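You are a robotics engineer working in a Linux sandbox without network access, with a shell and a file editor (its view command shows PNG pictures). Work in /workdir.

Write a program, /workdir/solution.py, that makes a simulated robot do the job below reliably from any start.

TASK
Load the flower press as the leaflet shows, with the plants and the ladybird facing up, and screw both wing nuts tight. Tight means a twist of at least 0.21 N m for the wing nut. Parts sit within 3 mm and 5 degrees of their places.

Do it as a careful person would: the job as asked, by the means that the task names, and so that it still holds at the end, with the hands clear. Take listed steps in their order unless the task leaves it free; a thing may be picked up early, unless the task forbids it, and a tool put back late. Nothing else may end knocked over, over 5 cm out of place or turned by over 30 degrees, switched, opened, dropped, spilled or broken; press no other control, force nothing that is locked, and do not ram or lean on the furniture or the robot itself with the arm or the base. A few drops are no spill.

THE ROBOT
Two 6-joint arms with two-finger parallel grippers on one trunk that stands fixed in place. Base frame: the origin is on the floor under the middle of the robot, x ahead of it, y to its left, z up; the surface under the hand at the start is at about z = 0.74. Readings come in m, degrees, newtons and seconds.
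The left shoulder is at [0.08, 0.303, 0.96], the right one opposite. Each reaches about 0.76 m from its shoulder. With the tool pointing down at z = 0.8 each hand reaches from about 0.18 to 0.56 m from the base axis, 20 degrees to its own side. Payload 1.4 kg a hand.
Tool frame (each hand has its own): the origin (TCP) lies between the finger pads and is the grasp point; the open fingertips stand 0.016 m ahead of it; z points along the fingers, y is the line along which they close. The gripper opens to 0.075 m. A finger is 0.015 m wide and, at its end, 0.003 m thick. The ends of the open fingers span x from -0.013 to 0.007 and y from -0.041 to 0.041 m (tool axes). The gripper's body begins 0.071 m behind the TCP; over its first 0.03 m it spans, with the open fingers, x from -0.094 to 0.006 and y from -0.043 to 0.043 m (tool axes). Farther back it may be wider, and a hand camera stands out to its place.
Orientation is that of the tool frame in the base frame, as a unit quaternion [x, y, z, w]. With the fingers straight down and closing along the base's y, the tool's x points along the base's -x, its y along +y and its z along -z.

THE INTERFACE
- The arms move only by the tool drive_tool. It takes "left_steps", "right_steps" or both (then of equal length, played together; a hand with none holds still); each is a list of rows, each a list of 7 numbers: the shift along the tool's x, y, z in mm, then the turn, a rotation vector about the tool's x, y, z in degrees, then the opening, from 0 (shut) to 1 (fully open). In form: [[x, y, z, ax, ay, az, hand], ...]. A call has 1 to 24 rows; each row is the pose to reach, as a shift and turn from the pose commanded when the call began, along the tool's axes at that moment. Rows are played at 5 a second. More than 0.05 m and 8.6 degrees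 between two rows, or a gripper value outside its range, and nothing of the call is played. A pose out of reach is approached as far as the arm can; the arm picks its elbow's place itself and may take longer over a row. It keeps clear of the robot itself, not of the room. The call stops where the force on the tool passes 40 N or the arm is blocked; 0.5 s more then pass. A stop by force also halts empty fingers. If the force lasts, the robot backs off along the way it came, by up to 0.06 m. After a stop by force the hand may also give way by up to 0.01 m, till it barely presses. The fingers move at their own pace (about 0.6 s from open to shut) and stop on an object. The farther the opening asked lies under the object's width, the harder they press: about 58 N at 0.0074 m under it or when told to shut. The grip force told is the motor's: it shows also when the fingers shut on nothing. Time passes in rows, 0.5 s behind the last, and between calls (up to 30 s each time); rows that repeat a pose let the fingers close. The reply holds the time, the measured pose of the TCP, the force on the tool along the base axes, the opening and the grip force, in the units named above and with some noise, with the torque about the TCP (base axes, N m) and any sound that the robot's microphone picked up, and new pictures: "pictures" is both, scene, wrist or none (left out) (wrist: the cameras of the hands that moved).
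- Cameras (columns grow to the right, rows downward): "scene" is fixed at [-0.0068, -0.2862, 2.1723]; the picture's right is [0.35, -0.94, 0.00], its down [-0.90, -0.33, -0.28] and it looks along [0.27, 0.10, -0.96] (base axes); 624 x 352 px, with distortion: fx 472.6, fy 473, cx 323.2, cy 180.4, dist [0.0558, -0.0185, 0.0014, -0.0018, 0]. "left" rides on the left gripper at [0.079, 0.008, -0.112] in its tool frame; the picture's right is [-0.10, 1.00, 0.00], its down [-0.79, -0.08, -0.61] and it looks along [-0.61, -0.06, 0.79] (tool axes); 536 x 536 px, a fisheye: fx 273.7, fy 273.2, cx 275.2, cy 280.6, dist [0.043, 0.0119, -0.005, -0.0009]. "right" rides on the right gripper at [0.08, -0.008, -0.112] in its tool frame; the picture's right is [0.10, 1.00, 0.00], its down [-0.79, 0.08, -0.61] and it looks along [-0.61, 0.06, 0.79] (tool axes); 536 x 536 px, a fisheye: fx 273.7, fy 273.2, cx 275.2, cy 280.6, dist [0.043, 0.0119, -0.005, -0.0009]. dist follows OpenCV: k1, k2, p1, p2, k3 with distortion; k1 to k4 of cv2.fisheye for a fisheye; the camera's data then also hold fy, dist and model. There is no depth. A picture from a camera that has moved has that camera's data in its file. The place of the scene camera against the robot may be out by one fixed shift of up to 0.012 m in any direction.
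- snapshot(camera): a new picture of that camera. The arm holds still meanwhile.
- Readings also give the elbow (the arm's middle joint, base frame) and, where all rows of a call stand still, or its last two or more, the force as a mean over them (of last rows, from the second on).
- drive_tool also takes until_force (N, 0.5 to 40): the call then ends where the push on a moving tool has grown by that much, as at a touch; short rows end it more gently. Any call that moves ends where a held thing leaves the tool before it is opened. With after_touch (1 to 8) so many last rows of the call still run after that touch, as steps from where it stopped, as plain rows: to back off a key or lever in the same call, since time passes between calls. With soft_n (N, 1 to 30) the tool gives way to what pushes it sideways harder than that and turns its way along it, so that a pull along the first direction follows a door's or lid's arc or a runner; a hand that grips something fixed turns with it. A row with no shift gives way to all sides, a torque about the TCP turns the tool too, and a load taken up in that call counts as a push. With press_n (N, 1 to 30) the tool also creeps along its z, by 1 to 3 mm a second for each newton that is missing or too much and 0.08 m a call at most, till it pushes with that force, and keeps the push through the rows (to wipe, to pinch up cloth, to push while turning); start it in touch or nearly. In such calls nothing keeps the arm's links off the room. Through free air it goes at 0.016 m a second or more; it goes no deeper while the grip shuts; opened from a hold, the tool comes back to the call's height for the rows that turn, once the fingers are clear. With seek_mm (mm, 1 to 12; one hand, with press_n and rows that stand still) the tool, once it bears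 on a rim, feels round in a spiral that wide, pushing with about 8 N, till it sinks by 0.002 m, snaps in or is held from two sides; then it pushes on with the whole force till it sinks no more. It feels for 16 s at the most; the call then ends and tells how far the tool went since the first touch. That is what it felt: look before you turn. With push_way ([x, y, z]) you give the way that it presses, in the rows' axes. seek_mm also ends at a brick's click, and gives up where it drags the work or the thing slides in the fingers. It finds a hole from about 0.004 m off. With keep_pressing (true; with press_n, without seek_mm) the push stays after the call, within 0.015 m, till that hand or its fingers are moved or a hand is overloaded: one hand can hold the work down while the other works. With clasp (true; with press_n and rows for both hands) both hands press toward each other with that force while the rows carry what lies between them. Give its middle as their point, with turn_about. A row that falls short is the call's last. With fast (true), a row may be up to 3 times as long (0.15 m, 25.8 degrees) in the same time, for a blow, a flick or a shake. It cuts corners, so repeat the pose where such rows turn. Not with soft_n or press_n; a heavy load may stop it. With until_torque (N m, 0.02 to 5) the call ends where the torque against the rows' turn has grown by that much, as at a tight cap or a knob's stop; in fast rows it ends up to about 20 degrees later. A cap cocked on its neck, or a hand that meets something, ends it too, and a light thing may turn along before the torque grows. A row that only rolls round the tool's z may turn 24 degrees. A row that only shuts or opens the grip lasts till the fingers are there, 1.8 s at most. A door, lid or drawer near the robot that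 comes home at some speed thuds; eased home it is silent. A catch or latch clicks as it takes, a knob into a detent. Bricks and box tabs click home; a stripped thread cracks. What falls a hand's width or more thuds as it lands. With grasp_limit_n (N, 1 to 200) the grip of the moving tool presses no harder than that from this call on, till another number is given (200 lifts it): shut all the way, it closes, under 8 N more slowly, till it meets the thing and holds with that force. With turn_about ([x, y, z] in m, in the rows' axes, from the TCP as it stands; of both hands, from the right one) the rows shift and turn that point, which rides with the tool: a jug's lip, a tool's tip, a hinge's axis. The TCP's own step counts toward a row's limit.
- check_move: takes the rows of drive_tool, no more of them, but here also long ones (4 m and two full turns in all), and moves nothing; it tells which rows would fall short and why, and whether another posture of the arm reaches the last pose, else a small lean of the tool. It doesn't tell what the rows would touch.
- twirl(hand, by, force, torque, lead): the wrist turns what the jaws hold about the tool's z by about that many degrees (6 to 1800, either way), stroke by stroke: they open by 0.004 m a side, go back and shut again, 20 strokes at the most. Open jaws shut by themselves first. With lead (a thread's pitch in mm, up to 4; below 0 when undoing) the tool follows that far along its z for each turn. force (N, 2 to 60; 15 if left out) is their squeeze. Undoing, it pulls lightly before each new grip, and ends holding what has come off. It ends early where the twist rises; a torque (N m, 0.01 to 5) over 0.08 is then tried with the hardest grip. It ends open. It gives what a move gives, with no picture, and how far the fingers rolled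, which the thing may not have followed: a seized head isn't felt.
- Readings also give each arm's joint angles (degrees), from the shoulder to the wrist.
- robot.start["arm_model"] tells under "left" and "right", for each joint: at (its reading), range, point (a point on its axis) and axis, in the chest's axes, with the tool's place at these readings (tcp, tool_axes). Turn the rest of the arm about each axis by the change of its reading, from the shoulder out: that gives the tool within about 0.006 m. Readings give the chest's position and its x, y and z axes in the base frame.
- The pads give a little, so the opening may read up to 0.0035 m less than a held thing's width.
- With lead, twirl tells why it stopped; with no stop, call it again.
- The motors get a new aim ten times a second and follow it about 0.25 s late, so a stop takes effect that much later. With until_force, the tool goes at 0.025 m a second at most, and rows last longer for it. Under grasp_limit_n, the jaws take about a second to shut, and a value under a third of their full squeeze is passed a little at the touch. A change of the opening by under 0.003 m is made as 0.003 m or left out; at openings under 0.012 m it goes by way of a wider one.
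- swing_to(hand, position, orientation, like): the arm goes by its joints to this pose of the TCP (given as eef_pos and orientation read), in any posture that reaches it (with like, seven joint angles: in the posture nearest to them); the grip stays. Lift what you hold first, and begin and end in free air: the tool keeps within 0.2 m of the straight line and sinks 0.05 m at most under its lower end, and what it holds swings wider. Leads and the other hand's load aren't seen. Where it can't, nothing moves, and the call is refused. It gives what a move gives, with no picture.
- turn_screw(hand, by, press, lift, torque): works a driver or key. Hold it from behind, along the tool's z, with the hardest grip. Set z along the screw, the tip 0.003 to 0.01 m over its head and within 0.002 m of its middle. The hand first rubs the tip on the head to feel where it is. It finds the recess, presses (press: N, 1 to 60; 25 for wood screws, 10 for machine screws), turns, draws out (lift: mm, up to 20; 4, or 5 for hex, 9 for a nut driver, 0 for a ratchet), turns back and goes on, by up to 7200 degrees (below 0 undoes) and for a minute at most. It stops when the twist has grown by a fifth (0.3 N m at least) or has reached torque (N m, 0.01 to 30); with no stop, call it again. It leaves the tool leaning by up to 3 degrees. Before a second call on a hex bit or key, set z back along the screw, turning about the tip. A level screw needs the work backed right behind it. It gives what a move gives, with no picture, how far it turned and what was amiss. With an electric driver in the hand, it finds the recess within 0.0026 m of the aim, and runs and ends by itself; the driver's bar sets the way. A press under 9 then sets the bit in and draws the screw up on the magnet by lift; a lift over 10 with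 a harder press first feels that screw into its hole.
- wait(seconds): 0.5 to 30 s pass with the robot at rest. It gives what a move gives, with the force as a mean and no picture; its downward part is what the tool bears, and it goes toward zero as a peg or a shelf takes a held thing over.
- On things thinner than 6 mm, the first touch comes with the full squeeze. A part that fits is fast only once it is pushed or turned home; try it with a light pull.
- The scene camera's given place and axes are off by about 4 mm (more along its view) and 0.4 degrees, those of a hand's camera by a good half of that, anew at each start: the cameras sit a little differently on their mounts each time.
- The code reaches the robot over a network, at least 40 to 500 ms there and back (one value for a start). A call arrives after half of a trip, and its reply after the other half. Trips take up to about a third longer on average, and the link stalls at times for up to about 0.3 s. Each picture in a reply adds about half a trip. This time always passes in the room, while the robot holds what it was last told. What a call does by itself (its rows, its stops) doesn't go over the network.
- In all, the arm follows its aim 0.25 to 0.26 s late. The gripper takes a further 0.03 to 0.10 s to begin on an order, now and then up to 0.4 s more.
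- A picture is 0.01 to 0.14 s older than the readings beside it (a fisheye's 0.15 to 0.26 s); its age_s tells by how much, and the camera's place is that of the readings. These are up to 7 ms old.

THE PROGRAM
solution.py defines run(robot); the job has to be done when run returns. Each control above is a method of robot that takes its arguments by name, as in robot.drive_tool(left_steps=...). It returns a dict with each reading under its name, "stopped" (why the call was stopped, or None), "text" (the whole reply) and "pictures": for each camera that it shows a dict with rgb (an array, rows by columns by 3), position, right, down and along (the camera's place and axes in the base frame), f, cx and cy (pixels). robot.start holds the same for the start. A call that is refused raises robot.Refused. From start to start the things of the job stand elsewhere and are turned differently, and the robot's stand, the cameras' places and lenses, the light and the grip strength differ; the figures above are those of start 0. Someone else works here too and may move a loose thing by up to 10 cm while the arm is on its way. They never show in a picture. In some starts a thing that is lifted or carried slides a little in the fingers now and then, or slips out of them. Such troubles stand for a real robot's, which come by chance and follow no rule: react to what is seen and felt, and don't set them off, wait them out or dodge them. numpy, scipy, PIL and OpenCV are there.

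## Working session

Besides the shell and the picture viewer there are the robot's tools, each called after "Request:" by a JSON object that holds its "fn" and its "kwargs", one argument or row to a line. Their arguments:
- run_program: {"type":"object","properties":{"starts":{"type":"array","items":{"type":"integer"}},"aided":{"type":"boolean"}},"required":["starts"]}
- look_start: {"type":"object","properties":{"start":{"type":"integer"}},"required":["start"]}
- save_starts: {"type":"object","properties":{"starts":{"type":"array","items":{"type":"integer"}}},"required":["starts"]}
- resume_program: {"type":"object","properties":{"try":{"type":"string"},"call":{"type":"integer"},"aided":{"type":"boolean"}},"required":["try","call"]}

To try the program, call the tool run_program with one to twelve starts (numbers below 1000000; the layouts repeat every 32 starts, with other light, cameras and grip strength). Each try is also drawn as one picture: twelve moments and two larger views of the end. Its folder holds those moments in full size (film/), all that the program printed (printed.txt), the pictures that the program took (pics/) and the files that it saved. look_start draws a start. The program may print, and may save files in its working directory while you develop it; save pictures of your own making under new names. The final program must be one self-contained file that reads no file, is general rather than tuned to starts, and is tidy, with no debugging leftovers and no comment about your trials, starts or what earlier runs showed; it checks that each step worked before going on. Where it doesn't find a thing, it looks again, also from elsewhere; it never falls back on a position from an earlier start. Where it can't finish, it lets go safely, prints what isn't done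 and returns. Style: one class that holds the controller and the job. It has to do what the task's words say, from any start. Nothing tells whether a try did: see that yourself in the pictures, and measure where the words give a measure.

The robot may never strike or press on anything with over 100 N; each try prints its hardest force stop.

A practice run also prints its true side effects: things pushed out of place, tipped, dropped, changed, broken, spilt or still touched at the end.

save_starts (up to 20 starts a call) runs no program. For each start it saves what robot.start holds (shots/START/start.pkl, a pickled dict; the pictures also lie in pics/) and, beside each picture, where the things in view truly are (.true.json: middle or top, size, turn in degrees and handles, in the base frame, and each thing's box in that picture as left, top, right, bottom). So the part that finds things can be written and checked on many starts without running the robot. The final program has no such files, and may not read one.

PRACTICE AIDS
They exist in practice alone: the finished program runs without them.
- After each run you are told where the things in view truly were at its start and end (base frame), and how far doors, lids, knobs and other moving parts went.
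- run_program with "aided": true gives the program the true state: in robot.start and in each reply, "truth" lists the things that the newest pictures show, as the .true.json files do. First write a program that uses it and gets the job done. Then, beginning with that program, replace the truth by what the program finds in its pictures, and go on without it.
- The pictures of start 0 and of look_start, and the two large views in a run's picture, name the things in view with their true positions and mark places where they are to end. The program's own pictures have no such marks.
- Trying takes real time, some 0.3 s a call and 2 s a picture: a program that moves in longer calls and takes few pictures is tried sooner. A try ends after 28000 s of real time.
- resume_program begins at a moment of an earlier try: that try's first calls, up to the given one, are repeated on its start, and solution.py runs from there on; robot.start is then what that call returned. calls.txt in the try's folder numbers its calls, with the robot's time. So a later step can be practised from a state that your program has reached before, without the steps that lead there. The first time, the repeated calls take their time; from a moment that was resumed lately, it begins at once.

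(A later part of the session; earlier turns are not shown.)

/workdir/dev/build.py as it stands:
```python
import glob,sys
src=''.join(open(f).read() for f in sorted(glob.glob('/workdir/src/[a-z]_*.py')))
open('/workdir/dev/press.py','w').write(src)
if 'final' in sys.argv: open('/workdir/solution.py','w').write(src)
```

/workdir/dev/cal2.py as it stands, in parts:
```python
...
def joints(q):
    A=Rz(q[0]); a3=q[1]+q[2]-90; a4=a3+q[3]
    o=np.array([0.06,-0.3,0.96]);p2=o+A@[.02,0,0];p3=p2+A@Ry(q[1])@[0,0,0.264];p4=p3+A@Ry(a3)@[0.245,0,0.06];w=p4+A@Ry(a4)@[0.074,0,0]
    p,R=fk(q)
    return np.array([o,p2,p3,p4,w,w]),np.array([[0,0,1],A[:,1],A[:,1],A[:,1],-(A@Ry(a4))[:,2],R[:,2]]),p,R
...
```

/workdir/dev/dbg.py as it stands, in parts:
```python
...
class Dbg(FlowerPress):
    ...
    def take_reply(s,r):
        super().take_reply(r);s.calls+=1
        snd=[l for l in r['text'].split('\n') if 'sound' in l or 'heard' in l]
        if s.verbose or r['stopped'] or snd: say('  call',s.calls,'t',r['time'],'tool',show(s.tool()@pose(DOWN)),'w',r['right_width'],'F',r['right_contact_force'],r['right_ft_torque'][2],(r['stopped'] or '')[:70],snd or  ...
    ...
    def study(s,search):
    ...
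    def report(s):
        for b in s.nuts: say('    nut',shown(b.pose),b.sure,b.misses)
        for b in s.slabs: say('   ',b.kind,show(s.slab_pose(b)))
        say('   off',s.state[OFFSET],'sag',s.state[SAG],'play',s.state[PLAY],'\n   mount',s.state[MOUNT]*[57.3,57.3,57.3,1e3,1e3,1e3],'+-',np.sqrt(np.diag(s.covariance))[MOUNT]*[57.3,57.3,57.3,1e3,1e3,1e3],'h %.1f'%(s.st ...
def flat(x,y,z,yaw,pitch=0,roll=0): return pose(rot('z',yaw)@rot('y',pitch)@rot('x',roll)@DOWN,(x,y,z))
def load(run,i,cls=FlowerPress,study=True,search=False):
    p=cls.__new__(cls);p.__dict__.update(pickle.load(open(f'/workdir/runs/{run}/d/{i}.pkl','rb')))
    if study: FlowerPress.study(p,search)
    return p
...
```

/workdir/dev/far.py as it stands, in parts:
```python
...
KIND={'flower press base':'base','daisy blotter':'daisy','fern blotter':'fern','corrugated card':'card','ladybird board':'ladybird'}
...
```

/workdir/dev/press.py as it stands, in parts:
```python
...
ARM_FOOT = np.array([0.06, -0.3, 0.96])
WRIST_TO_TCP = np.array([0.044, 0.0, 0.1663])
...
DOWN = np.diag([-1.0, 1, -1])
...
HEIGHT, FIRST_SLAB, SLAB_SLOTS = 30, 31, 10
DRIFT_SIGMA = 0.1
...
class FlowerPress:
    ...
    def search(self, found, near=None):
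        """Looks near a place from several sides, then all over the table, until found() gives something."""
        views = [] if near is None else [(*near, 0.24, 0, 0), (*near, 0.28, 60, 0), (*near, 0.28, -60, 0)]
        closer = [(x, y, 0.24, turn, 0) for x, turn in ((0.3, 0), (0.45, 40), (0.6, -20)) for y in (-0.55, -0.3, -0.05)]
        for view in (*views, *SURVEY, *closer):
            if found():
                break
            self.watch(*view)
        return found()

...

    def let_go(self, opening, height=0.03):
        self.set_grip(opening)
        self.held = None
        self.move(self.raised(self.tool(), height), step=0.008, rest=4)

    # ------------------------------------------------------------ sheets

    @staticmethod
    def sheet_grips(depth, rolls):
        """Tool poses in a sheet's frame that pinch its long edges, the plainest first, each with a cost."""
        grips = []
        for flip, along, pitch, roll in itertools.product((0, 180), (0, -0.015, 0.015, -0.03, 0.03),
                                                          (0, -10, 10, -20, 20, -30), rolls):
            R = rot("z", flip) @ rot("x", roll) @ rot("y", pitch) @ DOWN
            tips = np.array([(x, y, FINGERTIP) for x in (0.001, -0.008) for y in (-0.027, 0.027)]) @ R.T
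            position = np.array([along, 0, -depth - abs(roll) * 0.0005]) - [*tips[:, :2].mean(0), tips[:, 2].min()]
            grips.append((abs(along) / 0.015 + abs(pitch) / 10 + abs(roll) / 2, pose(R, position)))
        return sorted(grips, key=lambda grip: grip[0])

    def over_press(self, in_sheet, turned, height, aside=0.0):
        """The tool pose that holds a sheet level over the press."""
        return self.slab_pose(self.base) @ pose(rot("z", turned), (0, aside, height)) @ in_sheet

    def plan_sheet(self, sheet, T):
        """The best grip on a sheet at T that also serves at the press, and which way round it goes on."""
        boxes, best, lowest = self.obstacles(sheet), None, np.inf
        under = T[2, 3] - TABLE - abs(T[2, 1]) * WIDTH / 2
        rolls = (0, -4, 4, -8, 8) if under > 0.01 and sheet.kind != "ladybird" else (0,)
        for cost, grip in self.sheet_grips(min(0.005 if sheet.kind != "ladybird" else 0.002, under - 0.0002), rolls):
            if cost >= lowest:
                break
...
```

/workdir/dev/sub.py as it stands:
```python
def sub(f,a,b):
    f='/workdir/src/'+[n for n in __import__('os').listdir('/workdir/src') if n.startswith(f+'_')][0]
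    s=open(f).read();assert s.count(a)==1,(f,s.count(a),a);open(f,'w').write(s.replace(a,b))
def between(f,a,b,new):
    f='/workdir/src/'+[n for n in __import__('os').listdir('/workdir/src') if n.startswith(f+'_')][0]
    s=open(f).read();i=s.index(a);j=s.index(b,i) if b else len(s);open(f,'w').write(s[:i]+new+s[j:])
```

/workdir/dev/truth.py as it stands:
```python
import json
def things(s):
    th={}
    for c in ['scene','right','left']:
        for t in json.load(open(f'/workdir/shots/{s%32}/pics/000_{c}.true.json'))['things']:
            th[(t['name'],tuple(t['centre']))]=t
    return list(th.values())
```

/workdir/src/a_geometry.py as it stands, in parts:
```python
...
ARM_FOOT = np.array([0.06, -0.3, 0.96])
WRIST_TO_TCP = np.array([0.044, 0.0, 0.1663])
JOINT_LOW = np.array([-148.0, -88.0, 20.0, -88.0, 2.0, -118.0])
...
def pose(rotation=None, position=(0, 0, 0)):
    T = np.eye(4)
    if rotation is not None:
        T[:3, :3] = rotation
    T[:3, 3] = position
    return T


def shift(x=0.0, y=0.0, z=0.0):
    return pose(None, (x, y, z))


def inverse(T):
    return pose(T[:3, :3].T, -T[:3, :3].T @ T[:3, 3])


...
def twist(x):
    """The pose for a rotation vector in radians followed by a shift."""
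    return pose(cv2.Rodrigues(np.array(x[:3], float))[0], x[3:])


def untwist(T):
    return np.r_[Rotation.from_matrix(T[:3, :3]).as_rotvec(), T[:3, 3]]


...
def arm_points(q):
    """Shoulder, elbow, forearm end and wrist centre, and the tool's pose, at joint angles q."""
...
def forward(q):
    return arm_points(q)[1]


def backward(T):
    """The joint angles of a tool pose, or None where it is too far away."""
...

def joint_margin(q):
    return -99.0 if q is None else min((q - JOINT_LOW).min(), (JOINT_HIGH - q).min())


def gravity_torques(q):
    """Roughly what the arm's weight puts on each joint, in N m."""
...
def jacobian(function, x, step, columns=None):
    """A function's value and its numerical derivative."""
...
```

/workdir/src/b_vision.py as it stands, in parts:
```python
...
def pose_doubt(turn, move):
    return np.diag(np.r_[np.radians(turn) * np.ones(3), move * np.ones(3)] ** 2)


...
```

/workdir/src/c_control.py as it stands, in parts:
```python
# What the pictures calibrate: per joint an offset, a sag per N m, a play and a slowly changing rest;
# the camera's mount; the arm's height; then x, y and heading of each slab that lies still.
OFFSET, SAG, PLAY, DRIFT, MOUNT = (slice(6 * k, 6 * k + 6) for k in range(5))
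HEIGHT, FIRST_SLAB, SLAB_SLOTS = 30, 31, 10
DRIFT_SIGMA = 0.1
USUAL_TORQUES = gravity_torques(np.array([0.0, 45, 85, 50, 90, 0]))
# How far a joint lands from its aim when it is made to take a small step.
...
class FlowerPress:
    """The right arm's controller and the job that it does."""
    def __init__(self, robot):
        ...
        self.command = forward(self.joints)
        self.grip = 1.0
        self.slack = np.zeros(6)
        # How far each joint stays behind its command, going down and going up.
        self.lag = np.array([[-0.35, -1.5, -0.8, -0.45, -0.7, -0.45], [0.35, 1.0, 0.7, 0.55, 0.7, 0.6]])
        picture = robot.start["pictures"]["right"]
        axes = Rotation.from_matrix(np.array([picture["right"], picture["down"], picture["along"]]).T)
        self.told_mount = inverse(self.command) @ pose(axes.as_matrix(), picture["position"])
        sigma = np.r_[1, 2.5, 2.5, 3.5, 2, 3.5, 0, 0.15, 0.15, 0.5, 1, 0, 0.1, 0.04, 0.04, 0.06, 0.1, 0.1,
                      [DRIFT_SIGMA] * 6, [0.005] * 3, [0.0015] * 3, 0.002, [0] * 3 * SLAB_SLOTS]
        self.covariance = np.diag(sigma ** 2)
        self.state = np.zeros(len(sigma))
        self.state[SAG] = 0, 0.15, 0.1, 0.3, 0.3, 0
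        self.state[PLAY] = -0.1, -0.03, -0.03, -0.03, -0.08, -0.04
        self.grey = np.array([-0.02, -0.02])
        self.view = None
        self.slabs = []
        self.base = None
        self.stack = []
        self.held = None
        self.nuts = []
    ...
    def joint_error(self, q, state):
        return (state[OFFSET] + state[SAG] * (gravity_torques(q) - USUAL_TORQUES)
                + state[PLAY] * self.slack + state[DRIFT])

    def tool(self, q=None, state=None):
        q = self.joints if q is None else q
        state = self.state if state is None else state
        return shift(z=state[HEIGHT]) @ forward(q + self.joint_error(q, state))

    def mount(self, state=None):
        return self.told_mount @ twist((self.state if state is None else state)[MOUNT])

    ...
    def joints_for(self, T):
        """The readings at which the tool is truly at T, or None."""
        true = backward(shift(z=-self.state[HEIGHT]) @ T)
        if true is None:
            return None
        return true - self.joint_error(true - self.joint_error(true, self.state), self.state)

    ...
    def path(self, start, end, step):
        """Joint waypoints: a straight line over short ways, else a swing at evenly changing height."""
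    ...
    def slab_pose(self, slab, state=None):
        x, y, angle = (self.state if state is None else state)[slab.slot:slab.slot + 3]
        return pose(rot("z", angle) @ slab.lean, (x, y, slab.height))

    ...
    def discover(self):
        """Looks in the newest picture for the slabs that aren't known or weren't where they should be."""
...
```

Request:
{"fn": "run_program", "kwargs": {
  "starts": [31,40]
}}

```text
start 31: the program ran to its end; ended at 124 s after 62 calls; force stops 0; side effects: none; picture: runs/035_start31/film.png
truly, at the start (base frame, m): flower press base middle [0.574, -0.288, 0.762], turned -178.0 degrees; daisy blotter middle [0.599, -0.022, 0.753], turned -65.0 degrees; corrugated card middle [0.542, -0.523, 0.754], turned -85.0 degrees; fern blotter middle [0.632, -0.515, 0.753], turned -85.0 degrees; corrugated card middle [0.517, -0.06, 0.754], turned -65.0 degrees; ladybird board middle [0.68, 0.017, 0.756], turned -65.0 degrees; wing nut middle [0.42, -0.139, 0.747], turned 179.0 degrees; wing nut middle [0.566, -0.379, 0.747], turned -77.0 degrees; stubby screwdriver middle [0.383, 0.271, 0.792], turned 86.0 degrees; cross screw middle [0.383, 0.37, 0.752], turned 90.0 degrees; cross screw middle [0.383, 0.33, 0.752], turned 110.0 degrees; fittings stand middle [0.383, 0.379, 0.758], turned -90.0 degrees; name plate middle [0.383, 0.475, 0.762], turned -90.0 degrees; dinosaur stand middle [0.514, 0.42, 0.748], turned -90.0 degrees; tail spike piece middle [0.482, 0.185, 0.768], turned 0.0 degrees; radio middle [-0.05, -0.748, 0.896], turned 180.0 degrees
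truly, at the end (base frame, m): flower press base middle [0.574, -0.288, 0.762], turned -178.0 degrees; daisy blotter middle [0.599, -0.022, 0.753], turned -65.0 degrees; corrugated card middle [0.542, -0.523, 0.754], turned -85.0 degrees; fern blotter middle [0.632, -0.515, 0.753], turned -85.0 degrees; corrugated card middle [0.517, -0.06, 0.754], turned -65.0 degrees; ladybird board middle [0.68, 0.017, 0.756], turned -65.0 degrees; wing nut middle [0.42, -0.139, 0.747], turned 179.0 degrees; wing nut middle [0.566, -0.379, 0.747], turned -77.0 degrees; drying rest middle [0.587, -0.519, 0.746], turned -85.0 degrees; stubby screwdriver middle [0.383, 0.271, 0.792], turned 86.0 degrees; cross screw middle [0.383, 0.37, 0.752], turned 90.0 degrees; cross screw middle [0.383, 0.33, 0.752], turned 110.0 degrees; fittings stand middle [0.383, 0.379, 0.758], turned -90.0 degrees; name plate middle [0.383, 0.475, 0.762], turned -90.0 degrees; dinosaur stand middle [0.514, 0.42, 0.748], turned -90.0 degrees; tail spike piece middle [0.482, 0.185, 0.768], turned 0.0 degrees

start 40: the program ran to its end; ended at 127 s after 62 calls; force stops 0; side effects: none; picture: runs/035_start40/film.png
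truly, at the start (base frame, m): flower press base middle [0.473, -0.173, 0.762], turned -7.0 degrees; daisy blotter middle [0.52, -0.035, 0.753], turned -96.0 degrees; corrugated card middle [0.533, -0.509, 0.754], turned -101.0 degrees; fern blotter middle [0.621, -0.527, 0.753], turned -101.0 degrees; corrugated card middle [0.43, -0.025, 0.754], turned -96.0 degrees; ladybird board middle [0.609, -0.045, 0.756], turned -96.0 degrees; wing nut middle [0.498, -0.37, 0.747], turned 27.0 degrees; wing nut middle [0.482, -0.266, 0.747], turned -149.0 degrees; stubby screwdriver middle [0.333, 0.271, 0.792], turned 86.0 degrees; cross screw middle [0.333, 0.37, 0.752], turned 90.0 degrees; cross screw middle [0.333, 0.33, 0.752], turned 110.0 degrees; fittings stand middle [0.333, 0.379, 0.758], turned -90.0 degrees; name plate middle [0.333, 0.475, 0.762], turned -90.0 degrees; dinosaur stand middle [0.464, 0.42, 0.748], turned -90.0 degrees; tail spike piece middle [0.432, 0.185, 0.768], turned 0.0 degrees; orange rib middle [0.478, 0.185, 0.793], turned 0.0 degrees
truly, at the end (base frame, m): flower press base middle [0.473, -0.173, 0.762], turned -7.0 degrees; daisy blotter middle [0.52, -0.035, 0.753], turned -96.0 degrees; corrugated card middle [0.533, -0.509, 0.754], turned -101.0 degrees; fern blotter middle [0.621, -0.527, 0.753], turned -101.0 degrees; corrugated card middle [0.43, -0.025, 0.754], turned -96.0 degrees; ladybird board middle [0.609, -0.045, 0.756], turned -96.0 degrees; wing nut middle [0.498, -0.37, 0.747], turned 27.0 degrees; wing nut middle [0.482, -0.266, 0.747], turned -149.0 degrees; drying rest middle [0.577, -0.518, 0.746], turned -101.0 degrees; stubby screwdriver middle [0.333, 0.271, 0.792], turned 86.0 degrees; cross screw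 middle [0.333, 0.37, 0.752], turned 90.0 degrees; cross screw middle [0.333, 0.33, 0.752], turned 110.0 degrees; fittings stand middle [0.333, 0.379, 0.758], turned -90.0 degrees; name plate middle [0.333, 0.475, 0.762], turned -90.0 degrees; dinosaur stand middle [0.464, 0.42, 0.748], turned -90.0 degrees; tail spike piece middle [0.432, 0.185, 0.768], turned 0.0 degrees
```

```bash
cd /workdir && python dev/j5.py 035_start31 31 > /tmp/o1 & cd /workdir && python dev/j5.py 035_start40 40 >/tmp/o2; wait; paste <(cat /tmp/o1) <(sed 's/.*q /q /' /tmp/o2)
```

```text
2 3 q [-27  30  81  56] arm-plane [-8  9 -2] rot [0.2, 6.1, 3.7]	q [  0  24  86  70] arm-plane [ 4  7  6] rot [-2.6, 3.9, -0.1]
3 1 q [  1  18  97  40] arm-plane [-4 -2 -7] rot [-1.8, 6.0, 2.9]	q [-27  30  80  58] arm-plane [-2  6 -2] rot [0.0, 3.7, -0.0]
4 2 q [ 29  37  68  60] arm-plane [ -5 -13  -4] rot [-1.7, 5.3, 3.0]	q [  0  17  98  42] arm-plane [ 0  0 -5] rot [-0.7, 3.7, -0.6]
5 2 q [  29   20  110   16] arm-plane [ -7 -11 -14] rot [-2.4, 6.0, 3.0]	q [ 28  37  69  62] arm-plane [-2 -5 -2] rot [-1.4, 3.1, -0.2]
6 3 q [ 29  34  86  36] arm-plane [ -6 -14  -8] rot [-1.8, 5.8, 3.1]	q [  37   19  110   23] arm-plane [-4 -8 -6] rot [-1.0, 3.3, -0.6]
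7 4 q [ 28  43  70  48] arm-plane [ -7 -13  -6] rot [-1.4, 5.9, 3.3]	q [ 37  34  85  44] arm-plane [-3 -8 -2] rot [-1.5, 3.4, -0.6]
8 4 q [ 29  48  61  56] arm-plane [-11 -15  -6] rot [-1.2, 6.1, 3.0]	q [ 37  42  71  56] arm-plane [-3 -8 -1] rot [-1.6, 3.4, -0.3]
9 4 q [ 28  53  52  62] arm-plane [-14 -12  -6] rot [-0.9, 6.3, 3.0]	q [ 37  48  61  63] arm-plane [-3 -9 -1] rot [-1.5, 3.1, -0.4]
10 4 q [ 29  56  45  67] arm-plane [-16 -14  -7] rot [-0.8, 6.4, 2.7]	q [ 37  53  53  69] arm-plane [-3 -8 -1] rot [-1.7, 3.3, -0.1]
11 4 q [ 28  60  38  72] arm-plane [-19 -12  -8] rot [-0.4, 6.6, 2.7]	q [ 37  56  45  74] arm-plane [-3 -9  0] rot [-1.8, 3.3, -0.3]
12 3 q [ 29  64  31  76] arm-plane [-21 -14  -8] rot [-0.4, 6.8, 2.5]	q [ 37  60  39  77] arm-plane [-4 -8 -2] rot [-1.5, 3.1, -0.3]
13 4 q [ 28  68  23  81] arm-plane [-24 -11  -9] rot [-0.2, 6.8, 2.5]	q [ 37  70  21  84] arm-plane [-10  -8  -7] rot [-1.4, 3.6, -0.6]
14 3 q [   1   20  110   19] arm-plane [ -4  -1 -10] rot [-1.7, 5.8, 3.2]	q [  17   18  110   29] arm-plane [-1 -2 -3] rot [-1.1, 3.7, -0.4]
15 4 q [  1  35  85  39] arm-plane [-4 -1 -4] rot [-1.2, 5.6, 3.4]	q [ 17  34  85  50] arm-plane [ 0 -3  0] rot [-1.1, 3.2, -0.3]
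16 4 q [  1  43  70  51] arm-plane [-7 -2 -3] rot [-0.7, 5.9, 3.5]	q [ 17  43  70  62] arm-plane [ 0 -1  0] rot [-1.2, 3.0, -0.0]
17 4 q [  1  49  60  58] arm-plane [-10  -4  -4] rot [-0.6, 6.3, 3.2]	q [ 17  49  60  69] arm-plane [ 0 -3  0] rot [-1.1, 2.8, -0.1]
18 4 q [  1  53  52  64] arm-plane [-13  -4  -5] rot [-0.4, 6.6, 3.2]	q [ 17  53  52  74] arm-plane [ 1 -3  0] rot [-1.2, 2.8, -0.1]
19 4 q [  1  57  45  69] arm-plane [-16  -6  -5] rot [-0.4, 6.6, 3.0]	q [ 17  57  45  79] arm-plane [-1 -2  0] rot [-1.2, 2.7, -0.1]
20 4 q [  1  60  38  73] arm-plane [-18  -6  -6] rot [-0.2, 6.8, 2.9]	q [ 17  62  37  84] arm-plane [-4 -3 -2] rot [-1.3, 2.9, -0.2]
21 4 q [  1  63  32  76] arm-plane [-20  -8  -7] rot [-0.3, 6.9, 2.9]	q [ 17  66  29  84] arm-plane [-7 -4 -4] rot [-1.2, 3.3, -0.3]
22 4 q [  1  68  24  81] arm-plane [-23  -8  -8] rot [-0.0, 7.0, 2.7]	q [ 17  69  24  83] arm-plane [-9 -4 -6] rot [-1.3, 3.5, -0.5]
23 3 q [-27  21 110  14] arm-plane [ -6  10 -13] rot [-1.3, 5.7, 3.3]	q [-25  21 110  15] arm-plane [-3  8 -9] rot [0.1, 3.8, -0.4]
24 3 q [-26  35  85  35] arm-plane [-6  9 -7] rot [-0.5, 5.5, 3.4]	q [-25  35  85  36] arm-plane [-3  8 -5] rot [0.2, 3.7, -0.2]
25 3 q [-26  43  70  46] arm-plane [-7 10 -6] rot [-0.4, 5.4, 3.5]	q [-25  43  70  48] arm-plane [-3 10 -5] rot [-0.4, 3.5, -0.2]
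26 3 q [-26  49  59  54] arm-plane [-11   7  -6] rot [-0.2, 5.8, 3.5]	q [-25  49  60  55] arm-plane [-3 10 -5] rot [-0.1, 3.5, 0.0]
27 3 q [-26  53  53  59] arm-plane [-13   4  -7] rot [-0.2, 5.9, 3.2]	q [-25  53  52  60] arm-plane [-3  9 -4] rot [-0.3, 3.5, -0.1]
28 3 q [-26  56  46  64] arm-plane [-16   1  -8] rot [0.0, 6.1, 3.2]	q [-25  56  46  65] arm-plane [-3  9 -4] rot [0.0, 3.4, 0.1]
29 3 q [-26  60  38  69] arm-plane [-19  -1  -8] rot [-0.1, 6.3, 3.0]	q [-25  60  37  70] arm-plane [-8  5 -6] rot [0.2, 2.6, 0.0]
30 3 q [-26  63  32  73] arm-plane [-21  -3  -9] rot [-0.1, 6.5, 2.9]	q [-25  63  32  74] arm-plane [-8  6 -7] rot [-0.9, 3.7, -0.6]
31 3 q [-26  67  26  76] arm-plane [-23  -5 -10] rot [-0.1, 6.7, 2.9]	q [-25  67  25  78] arm-plane [-11   1  -8] rot [-0.7, 4.0, -0.5]
```

```bash
cd /workdir && cat > dev/j6.py <<'E'
import sys;sys.path.insert(0,'/workdir/dev')
from j2 import *
def J6(q):
    (sh,el,end,wr),T=arm_points(q);side=rot('z',q[0])[:,1];la=np.cross(side,wr-end)/.074
    ax=[np.array([0,0,1.]),side,side,side,la,T[:3,2]];pt=[ARM_FOOT,sh,el,end,wr,wr]
    return np.array([np.r_[np.cross(a,T[:3,3]-c),a] for a,c in zip(ax,pt)]).T*np.pi/180
def tool(q,e,t,L,mode):
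    qq=q+e
    if mode=='const': return shift(*t)@forward(qq)
    if mode in('bend','bendq'):
        b=(qq if mode=='bend' else q)
        w=arm_points(b)[0];u=w[2]-w[0];u/=np.linalg.norm(u)
        s=min(1,L*np.radians(.258*np.sin(np.radians(max(b[2]-13.8,0))/2))/(abs(t@u)+1e-9));return shift(*s*t)@forward(qq)
    d=np.linalg.solve(J6(q if 'q' in mode else qq),np.r_[t,0,0,0]);s=min(1,L/(abs(d).max()+1e-9))
    return shift(*s*t)@forward(qq) if '1' in mode else forward(qq+s*d)
def fit(D,mode,verbose=False):
    sig=np.r_[3,6,6,6,3,6, 1e-4,.3,.3,.5,1,1e-4, [.1]*6,[.005]*3,[.0015]*3,[.03]*3,6]
    def cam(p,x):
        q=p.joints
        return tool(q,x[:6]+x[6:12]*(gravity_torques(q)-USUAL_TORQUES)+x[12:18]*p.slack,x[24:27],12+x[27],mode)@p.told_mount@twist(x[18:24])
    Ls=[]
    for i,p,obs in D:
        for T,f in obs:
            floor=pose_doubt([.4,.4,.4],[1e-3]*3);W=np.linalg.solve(2*np.eye(6)+f.information@floor,f.information)
            Ls.append(np.linalg.cholesky((W+W.T)/2+1e-9*np.eye(6)).T)
    def res(x):
        r=[];k=0
        for i,p,obs in D:
            C=inverse(cam(p,x))
            for T,f in obs: r.append(Ls[k]@untwist(inverse(C@T)@f.pose));k+=1
        return np.r_[np.concatenate(r),x/sig]
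    x0=np.zeros(len(sig));x0[24]=.02;x0[3]=4
    r=least_squares(res,x0,x_scale=sig,max_nfev=25,loss='soft_l1',f_scale=2);x=r.x;sd=np.sqrt(np.diag(np.linalg.inv(r.jac.T@r.jac)))
    print(mode,'cost %.0f n %d'%(2*r.cost,len(Ls)),'off',x[:6],'sag',x[7:11],'t',x[24:27]*1e3,'L %.1f'%(12+x[27]),flush=True)
    if verbose:
      for i,p,obs in D:
        C=cam(p,x);print(i,p.joints[2].round(),np.mean([((C@f.pose)-T)[:3,3]*1e3 for T,f in obs],0))
if __name__=='__main__':
    D=pickle.load(open('/tmp/D_%s.pkl'%sys.argv[1],'rb'))
    for m in sys.argv[2].split(','): fit(D,m,len(sys.argv)>3)
E
(python dev/j6.py 035_start31 const,bend,bendq,1,2,2q > /tmp/o1 &  python dev/j6.py 035_start40 const,bend,bendq,1,2,2q >/tmp/o2; wait); cat /tmp/o1 /tmp/o2
```

```text
const cost 1158 n 100 off [-0.07  1.19 -4.37 11.56 -0.55 -3.28] sag [ 0.35 -2.71  0.24  0.20] t [ 19.95   0.37 -19.52] L 12.0
bend cost 539 n 100 off [-0.84 -0.08  2.64  4.55 -0.20 -3.94] sag [ 0.18 -0.43 -0.53 -0.09] t [ 29.30   8.19   9.41] L 12.0
bendq cost 534 n 100 off [-0.83 -0.44  3.29  4.15 -0.17 -3.92] sag [ 0.18 -0.38 -0.68 -0.05] t [ 29.71   8.09   9.37] L 12.7
1 cost 539 n 100 off [-0.83 -0.08  2.62  4.55 -0.21 -3.94] sag [ 0.18 -0.43 -0.52 -0.10] t [ 29.29   8.19   9.39] L 12.0
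2 cost 529 n 100 off [-0.89  0.10  2.39  4.45 -0.25 -3.99] sag [ 0.17 -0.51 -0.43  0.07] t [ 28.00   7.98   8.17] L 11.7
2q cost 573 n 100 off [-0.72 -0.61  3.59  3.68  0.02 -3.87] sag [ 0.17 -0.41 -0.57 -0.07] t [ 30.39   8.80   9.74] L 13.1
const cost 512 n 78 off [ 0.65  0.40 -3.42  7.64  1.15  0.70] sag [ 0.25 -0.86  2.09 -0.51] t [ 17.11   0.58 -18.55] L 12.0
bend cost 321 n 78 off [ 0.24  0.03  1.59  2.18  1.19  0.44] sag [ 0.12  0.33  0.46 -0.43] t [ 18.22   3.82   8.62] L 14.0
bendq cost 325 n 78 off [ 0.23 -0.05  1.68  2.09  1.17  0.43] sag [ 0.12  0.38  0.41 -0.39] t [ 18.14   3.91   8.34] L 14.8
1 cost 321 n 78 off [ 0.24  0.03  1.59  2.18  1.19  0.44] sag [ 0.12  0.33  0.46 -0.43] t [ 18.22   3.83   8.63] L 14.0
2 cost 320 n 78 off [ 0.20 -0.01  1.94  1.43  1.08  0.39] sag [ 0.06  0.52  0.48 -0.38] t [ 17.72   3.43   9.19] L 14.5
2q cost 338 n 78 off [ 0.23 -0.61  2.51  1.25  1.12  0.41] sag [ 0.10  0.61  0.46 -0.43] t [ 18.53   3.73   8.88] L 15.9
```

```bash
cd /workdir && (python dev/j6.py 035_start31 bend v > /tmp/o1 &  python dev/j6.py 035_start40 bend v >/tmp/o2; wait); paste <(tail -n +2 /tmp/o1) <(tail -n +2 /tmp/o2); python - <<'E'
import sys;sys.path.insert(0,'/workdir/dev')
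from dbg import *
for e,t in (([-0.84,-0.08,2.64,4.55,-0.20,-3.94],[29.3,8.2,9.4]),([0.24,0.03,1.59,2.18,1.19,0.44],[18.2,3.8,8.6])):
    for P in ((.33,-.3,.9),(.4,-.3,.8),(.35,-.35,.95),(.45,-.25,.8)):
        q=backward(pose(DOWN,P));print(P,(forward(q+e)-forward(q))[:3,3]*1e3+t)
E
```

```text
2 81.0 [ 0.47  1.57 -0.98]	1 86.0 [ 0.91 -1.19  1.13]
3 97.0 [ 2.24  1.30 -0.82]	2 80.0 [-0.14  0.57  1.44]
4 68.0 [-0.19 -0.91  0.08]	3 98.0 [ 0.10  0.85 -1.12]
5 110.0 [ 5.48 -2.18  2.28]	4 69.0 [ 0.86 -0.71  0.17]
6 86.0 [ 5.59  0.00  1.50]	5 110.0 [ 1.42 -1.22 -0.44]
7 70.0 [ 1.19 -0.83 -0.61]	6 85.0 [ 0.77  0.24 -1.60]
8 61.0 [ 0.96  1.56 -1.13]	7 71.0 [ 0.47  0.56 -0.93]
9 52.0 [ 0.65 -0.48 -0.40]	8 61.0 [ 1.53  0.25 -1.47]
10 45.0 [ 0.44  1.73 -0.76]	9 53.0 [ 1.95 -0.06 -0.84]
11 38.0 [ 1.62  0.94 -1.09]	10 45.0 [ 1.20  1.10 -1.10]
12 31.0 [ 0.20  1.73 -0.30]	11 39.0 [ 0.22  0.16 -1.79]
13 23.0 [ 0.88  2.34 -1.30]	13 21.0 [-3.07  3.98 -1.27]
14 110.0 [ 0.82  0.28 -0.81]	14 110.0 [ 0.79  0.42 -0.59]
15 85.0 [ 1.50  0.06 -1.13]	15 85.0 [ 0.93 -0.22 -1.10]
16 70.0 [ 0.31 -1.22 -1.63]	16 70.0 [ 1.10  0.03 -0.83]
17 60.0 [ 0.29 -0.40 -1.10]	17 60.0 [ 0.79 -0.16 -0.86]
18 52.0 [ 0.76  0.25 -2.38]	18 52.0 [ 0.87  0.34 -0.75]
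19 45.0 [ 1.15  0.21 -2.49]	19 45.0 [-0.50 -0.37  0.69]
20 38.0 [ 1.12 -1.12 -1.72]	20 37.0 [-0.98  0.51  0.88]
21 32.0 [ 0.86  0.01 -1.48]	21 29.0 [-1.05  0.71  0.37]
22 24.0 [ 0.45 -0.45 -1.45]	22 24.0 [-0.52  2.39 -0.62]
23 110.0 [-1.79  1.27 -1.11]	23 110.0 [-1.07  1.17  1.13]
24 85.0 [-1.39 -0.23 -0.74]	24 85.0 [-1.47  0.29  0.28]
25 70.0 [-2.25 -0.81 -1.09]	25 70.0 [-1.64 -0.28  0.78]
26 59.0 [ 0.60  0.07 -0.48]	26 60.0 [-1.67 -1.19  0.79]
27 53.0 [ 0.67  1.28 -0.14]	27 52.0 [-0.69 -0.58  0.42]
28 46.0 [ 0.43  0.76 -0.26]	28 46.0 [-0.03 -1.44  0.48]
29 38.0 [ 0.56  0.77  0.02]	29 37.0 [ 1.55  0.77  0.48]
30 32.0 [ 0.40  1.29 -0.09]	30 32.0 [ 1.97  1.03  0.88]
31 26.0 [-0.21  0.35  0.23]	31 25.0 [ 1.71  0.08  0.47]
(0.33, -0.3, 0.9) [-4.15  2.29  6.11]
(0.4, -0.3, 0.8) [-6.66  1.30  7.53]
(0.35, -0.35, 0.95) [-2.04  6.56  5.44]
(0.45, -0.25, 0.8) [-4.43 -3.43  6.83]
(0.33, -0.3, 0.9) [ 0.22  1.74  5.30]
(0.4, -0.3, 0.8) [-1.43  2.03  6.04]
(0.35, -0.35, 0.95) [ 1.59  4.31  5.06]
(0.45, -0.25, 0.8) [-0.28  0.11  5.41]
```

```bash
cd /workdir && python - <<'E'
s=open('dev/j6.py').read()
s=s.replace("    if mode=='const'","""    if mode[0]=='3':
        qt=qq
        for _ in range(6):
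            x=qt.copy();x[2]=max(x[2],14.5)
            d=np.linalg.solve(J6(x),np.r_[t,0,0,0]);m=abs(d).max() if mode=='3' else np.linalg.norm(d)/1.22
            qt=qq+d*min(1,L/(m+1e-9))
        return forward(qt)
    if mode=='const'""")
open('dev/j6.py','w').write(s)
E
(python dev/j6.py 035_start31 3,3n > /tmp/o1 &  python dev/j6.py 035_start40 3,3n >/tmp/o2; wait); cat /tmp/o1 /tmp/o2
```

```text
3 cost 623 n 100 off [-0.67 -2.86  6.87  2.36 -0.15 -3.81] sag [ 0.29 -0.40 -0.85  0.10] t [ 32.48   7.61   7.93] L 15.4
3n cost 624 n 100 off [-0.67 -2.88  6.90  2.35 -0.16 -3.81] sag [ 0.29 -0.41 -0.87  0.10] t [ 32.49   7.60   7.95] L 15.5
3 cost 506 n 78 off [ 0.46 -1.41  3.10  1.22  1.36  0.49] sag [ 0.25  0.58  0.34 -0.06] t [ 16.95   4.12   5.08] L 14.8
3n cost 506 n 78 off [ 0.46 -1.42  3.10  1.22  1.35  0.49] sag [ 0.25  0.58  0.34 -0.06] t [ 16.96   4.12   5.09] L 14.9
```

```bash
cd /workdir && cat > /tmp/ed.py <<'E'
import sys;sys.path.insert(0,'/workdir/dev')
from sub import *
sub('a','WRIST_TO_TCP =','ARM_LENGTH = 0.5162\nWRIST_TO_TCP =')
sub('a','def joint_margin(q):','''def arm_span(T):
    """The line from the shoulder to the forearm's end at a tool pose."""
    wrist = T[:3, 3] - T[:3, :3] @ WRIST_TO_TCP - ARM_FOOT
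    outward = wrist * [1, 1, 0] / np.hypot(wrist[0], wrist[1])
    last = outward * (outward @ T[:3, 2]) + [0, 0, T[2, 2]]
    return wrist - 0.02 * outward - 0.074 * last / np.linalg.norm(last)


def joint_margin(q):''')
between('c','# What the pictures calibrate','DRIFT_SIGMA = 0.1','''# What the pictures calibrate: per joint an offset, a sag per N m, a play and a slowly changing rest;
# the camera's mount; a shift of the whole arm and the most that the elbow yields to it;
# then x, y and heading of each slab that lies still.
OFFSET, SAG, PLAY, DRIFT, MOUNT = (slice(6 * k, 6 * k + 6) for k in range(5))
SHIFT, YIELD, FIRST_SLAB, SLAB_SLOTS = slice(30, 33), 33, 34, 10
''')
between('c','        sigma = np.r_[1, 2.5','        self.state[SAG] =','''        sigma = np.r_[1, 2, 3, 3.5, 2, 3.5, 0, 0.15, 0.2, 0.5, 1, 0, 0.1, 0.04, 0.04, 0.06, 0.1, 0.1,
                      [DRIFT_SIGMA] * 6, [0.005] * 3, [0.0015] * 3, [0.005] * 3, 1.5, [0] * 3 * SLAB_SLOTS]
        # The offsets turn the hand but hardly move it in the middle of its range: the shift makes up for them.
        coupling = np.eye(len(sigma))
        middle = backward(pose(DOWN, (0.35, -0.3, 0.9)))
        coupling[SHIFT, OFFSET] = -jacobian(lambda q: forward(q)[:3, 3], middle, 1e-3)[1]
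        self.covariance = coupling @ np.diag(sigma ** 2) @ coupling.T
        self.state = np.zeros(len(sigma))
        self.state[SHIFT], self.state[YIELD] = (0, 0, 0.004), 13
''')
between('c','    def tool(self, q=None','    def mount(','''    @staticmethod
    def arm_shift(T, state, shifted=False):
        """The arm's shift at a pose that has it or not; it fades as the elbow straightens."""
        span, most = arm_span(T), np.radians(state[YIELD]) / 2
        length = np.linalg.norm(span)
        along = state[SHIFT] @ span / length
        half_bend = np.arccos(min(1, length * np.cos(most * shifted) / ARM_LENGTH)) + np.sign(along) * most * shifted
        return state[SHIFT] * np.clip(ARM_LENGTH * most * np.sin(half_bend) / max(abs(along), 1e-6), 0, 1)

    def tool(self, q=None, state=None):
        q = self.joints if q is None else q
        state = self.state if state is None else state
        T = forward(q + self.joint_error(q, state))
        return shift(*self.arm_shift(T, state)) @ T

''')
between('c','        true = backward(shift(z=-self.state[HEIGHT])','        return true - self','''        true = backward(shift(*-self.arm_shift(T, self.state, shifted=True)) @ T)
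        if true is None or np.linalg.norm(arm_span(T)) > ARM_LENGTH - 0.001:
            return None
''')
between('d','        views = [] if near is None','        closer =','''        views = [] if near is None else [(*near, 0.24, 0, 0), (*near, 0.28, 60, 0), (*near, 0.28, -60, 0)]
        places = sorted((self.slab_pose(slab)[:2, 3] for slab in self.slabs), key=lambda place: -place[0] - place[1])
        views += [(*place, 0.28, 0, 0) for place in places[::2]]
''')
E
python /tmp/ed.py && python dev/build.py && sed -i "s/'h %.1f'%(s.state\[HEIGHT\]\*1e3)/'shift',s.state[SHIFT]*1e3,'yield %.1f'%s.state[YIELD]/" dev/dbg.py && cat > dev/replay.py <<'E'
import sys;sys.path.insert(0,'/workdir/dev')
from dbg import *
from truth import things
from far import KIND
run,s,n=sys.argv[1],int(sys.argv[2]),int(sys.argv[3])
p=FlowerPress(SimpleNamespace(start=pickle.load(open(f'/workdir/shots/{s%32}/start.pkl','rb'))))
out=[]
for i in range(1,n+1):
    d=pickle.load(open(f'/workdir/runs/{run}/d/{i}.pkl','rb'));p.told_mount=d['told_mount']
    p.take_reply(d['reply']);p.slack=d['slack']
    first=[];o=p.compare
    def c(slab,fit):
        r=o(slab,fit);first.append(r[0]);return r
    p.compare=c;p.study(False);del p.compare;p.discover()
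    out.append('%d:%s%s'%(i,'%.0f'%max(first) if first else '-',''.join('F' for b in p.slabs if b.seen is False)))
print(' '.join(out))
for b in p.slabs:
    T=p.slab_pose(b);e=min((T[:2,3]-t['centre'][:2] for t in things(s) if KIND.get(t['name'])==b.kind),key=np.linalg.norm);print(b.kind,e*1e3,end=' ')
print('\noff',p.state[OFFSET],'sag',p.state[SAG][1:5],'shift',p.state[SHIFT]*1e3,p.state[YIELD])
err=[]
for _ in range(3000):
    q=np.array([np.random.uniform(-50,50),np.random.uniform(30,70),np.random.uniform(21,90),np.random.uniform(20,85),np.random.uniform(70,110),0]);T=p.tool(q);r=p.joints_for(T)
    if r is not None: err.append(np.linalg.norm((p.tool(r)-T)[:3,3])*1e3)
print('inverse',len(err),np.percentile(err,[50,90,99,100]))
E
(python dev/replay.py 035_start31 31 31 > /tmp/o1; python dev/replay.py 034_start31 31 17 >>/tmp/o1) & (python dev/replay.py 035_start40 40 31 > /tmp/o2; python dev/replay.py 031_start50 50 5 >>/tmp/o2); wait; cat /tmp/o1 /tmp/o2
```

```text
1:- 2:4 3:6 4:4 5:11 6:2 7:5 8:25 9:23 10:23 11:10 12:17 13:11 14:17 15:18 16:8 17:21 18:10 19:13 20:4 21:8 22:11 23:54 24:17 25:17 26:22 27:24 28:16 29:24 30:12 31:3
card [-5.52  1.12] card [-3.14  0.66] fern [-3.67  0.48] daisy [-6.34  1.20] ladybird [-6.72 -0.10] base [-3.32  1.14] 
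off [-0.16  2.42 -3.16  6.52 -0.29 -3.45] sag [ 0.15 -0.22  0.51  1.40] shift [ 9.63  1.91  2.50] 10.058374142309034
inverse 2260 [ 0.00  0.00  0.01  0.06]
1:- 2:5 3:7 4:3 5:2 6:2 7:2 8:1 9:5 10:4 11:6 12:3 13:3 14:21 15:11 16:23 17:1
base [ 5.02 -0.17] card [ 7.35  0.79] card [ 2.59 -0.07] fern [ 1.92 -0.93] daisy [ 8.30  0.98] ladybird [ 9.11  0.09] 
off [-0.87 -0.25  2.42  3.43  0.02 -3.64] sag [ 0.14  0.17  0.71  1.38] shift [ 31.70   9.69   8.64] 13.149001770014182
inverse 2189 [ 0.03  0.46  1.60  3.27]
1:- 2:2 3:2 4:7 5:5 6:6 7:5 8:5 9:1 10:2 11:8 12:17 13:10 14:9 15:3 16:3 17:3 18:3 19:5 20:18 21:5 22:5 23:8 24:8 25:5 26:4 27:1 28:2 29:29 30:8 31:2
card [-0.94 -1.69] base [-2.87 -2.63] card [-2.64 -1.58] fern [-2.28 -2.44] daisy [-1.70 -2.90] ladybird [-2.07 -4.12] 
off [-0.11  0.42  0.36  2.66  1.03  0.71] sag [ 0.11  0.02  0.69  0.13] shift [ 11.08   2.25   4.41] 10.690258003884994
inverse 2334 [ 0.01  0.01  0.04  0.12]
1:- 2:3 3:1 4:3 5:3
base [-0.67 -1.52] card [ 1.03  0.55] card [-4.28 -0.81] daisy [ 0.90 -0.38] fern [-4.51 -2.00] ladybird [ 0.62 -1.43] 
off [-0.37 -0.68  0.06 -0.80  1.29 -1.71] sag [ 0.09  0.15  0.59  0.35] shift [-3.85  6.86 -0.51] 13.0
inverse 2977 [ 0.00  0.00  0.10  0.34]
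```

```bash
cd /workdir && sed -i 's/run,s,n=sys.argv\[1\],int(sys.argv\[2\]),int(sys.argv\[3\])/run,s,n=sys.argv[1],int(sys.argv[2]),eval(sys.argv[3])/; s/for i in range(1,n+1):/for i in n:/' dev/replay.py && (python dev/replay.py 035_start31 31 "[1,3,22,2,4,13,*range(5,32)]" > /tmp/o1) & (cd /workdir; sleep 1; python dev/replay.py 035_start40 40 "[1,3,22,2,4,31,*range(5,32)]" > /tmp/o2); wait; cat /tmp/o1 /tmp/o2
```

```text
1:- 3:6 22:11 2:6 4:6 13:9 5:24 6:3 7:14 8:16 9:3 10:6 11:3 12:9 13:3 14:10 15:11 16:5 17:5 18:4 19:6 20:3 21:4 22:6 23:13 24:12 25:11 26:10 27:5 28:4 29:3 30:7 31:3
base [ 0.40  0.98] card [ 0.34  0.78] fern [-0.03  0.55] daisy [-0.24  1.14] card [ 0.48  0.71] ladybird [-0.49  0.18] 
off [-0.33 -0.39  2.04  4.05 -0.20 -3.58] sag [ 0.25 -0.03  0.37  0.85] shift [ 26.71   4.66   5.11] 10.581582506185958
inverse 2376 [ 0.03  0.36  0.87  1.55]
1:- 3:2 22:4 2:2 4:7 31:10 5:4 6:5 7:6 8:6 9:2 10:3 11:2 12:6 13:11 14:10 15:5 16:4 17:4 18:3 19:5 20:4 21:3 22:4 23:8 24:8 25:4 26:4 27:1 28:2 29:14 30:8 31:4
card [ 0.43 -0.92] base [-0.99 -1.66] card [-3.25 -2.16] daisy [-0.31 -1.74] fern [-3.10 -2.99] ladybird [-0.60 -2.66] 
off [-0.12  0.29  0.83  2.24  1.06  0.52] sag [ 0.10  0.05  0.62  0.11] shift [ 13.68   3.08   5.86] 10.990579806546334
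inverse 2313 [ 0.00  0.01  0.10  0.27]
```

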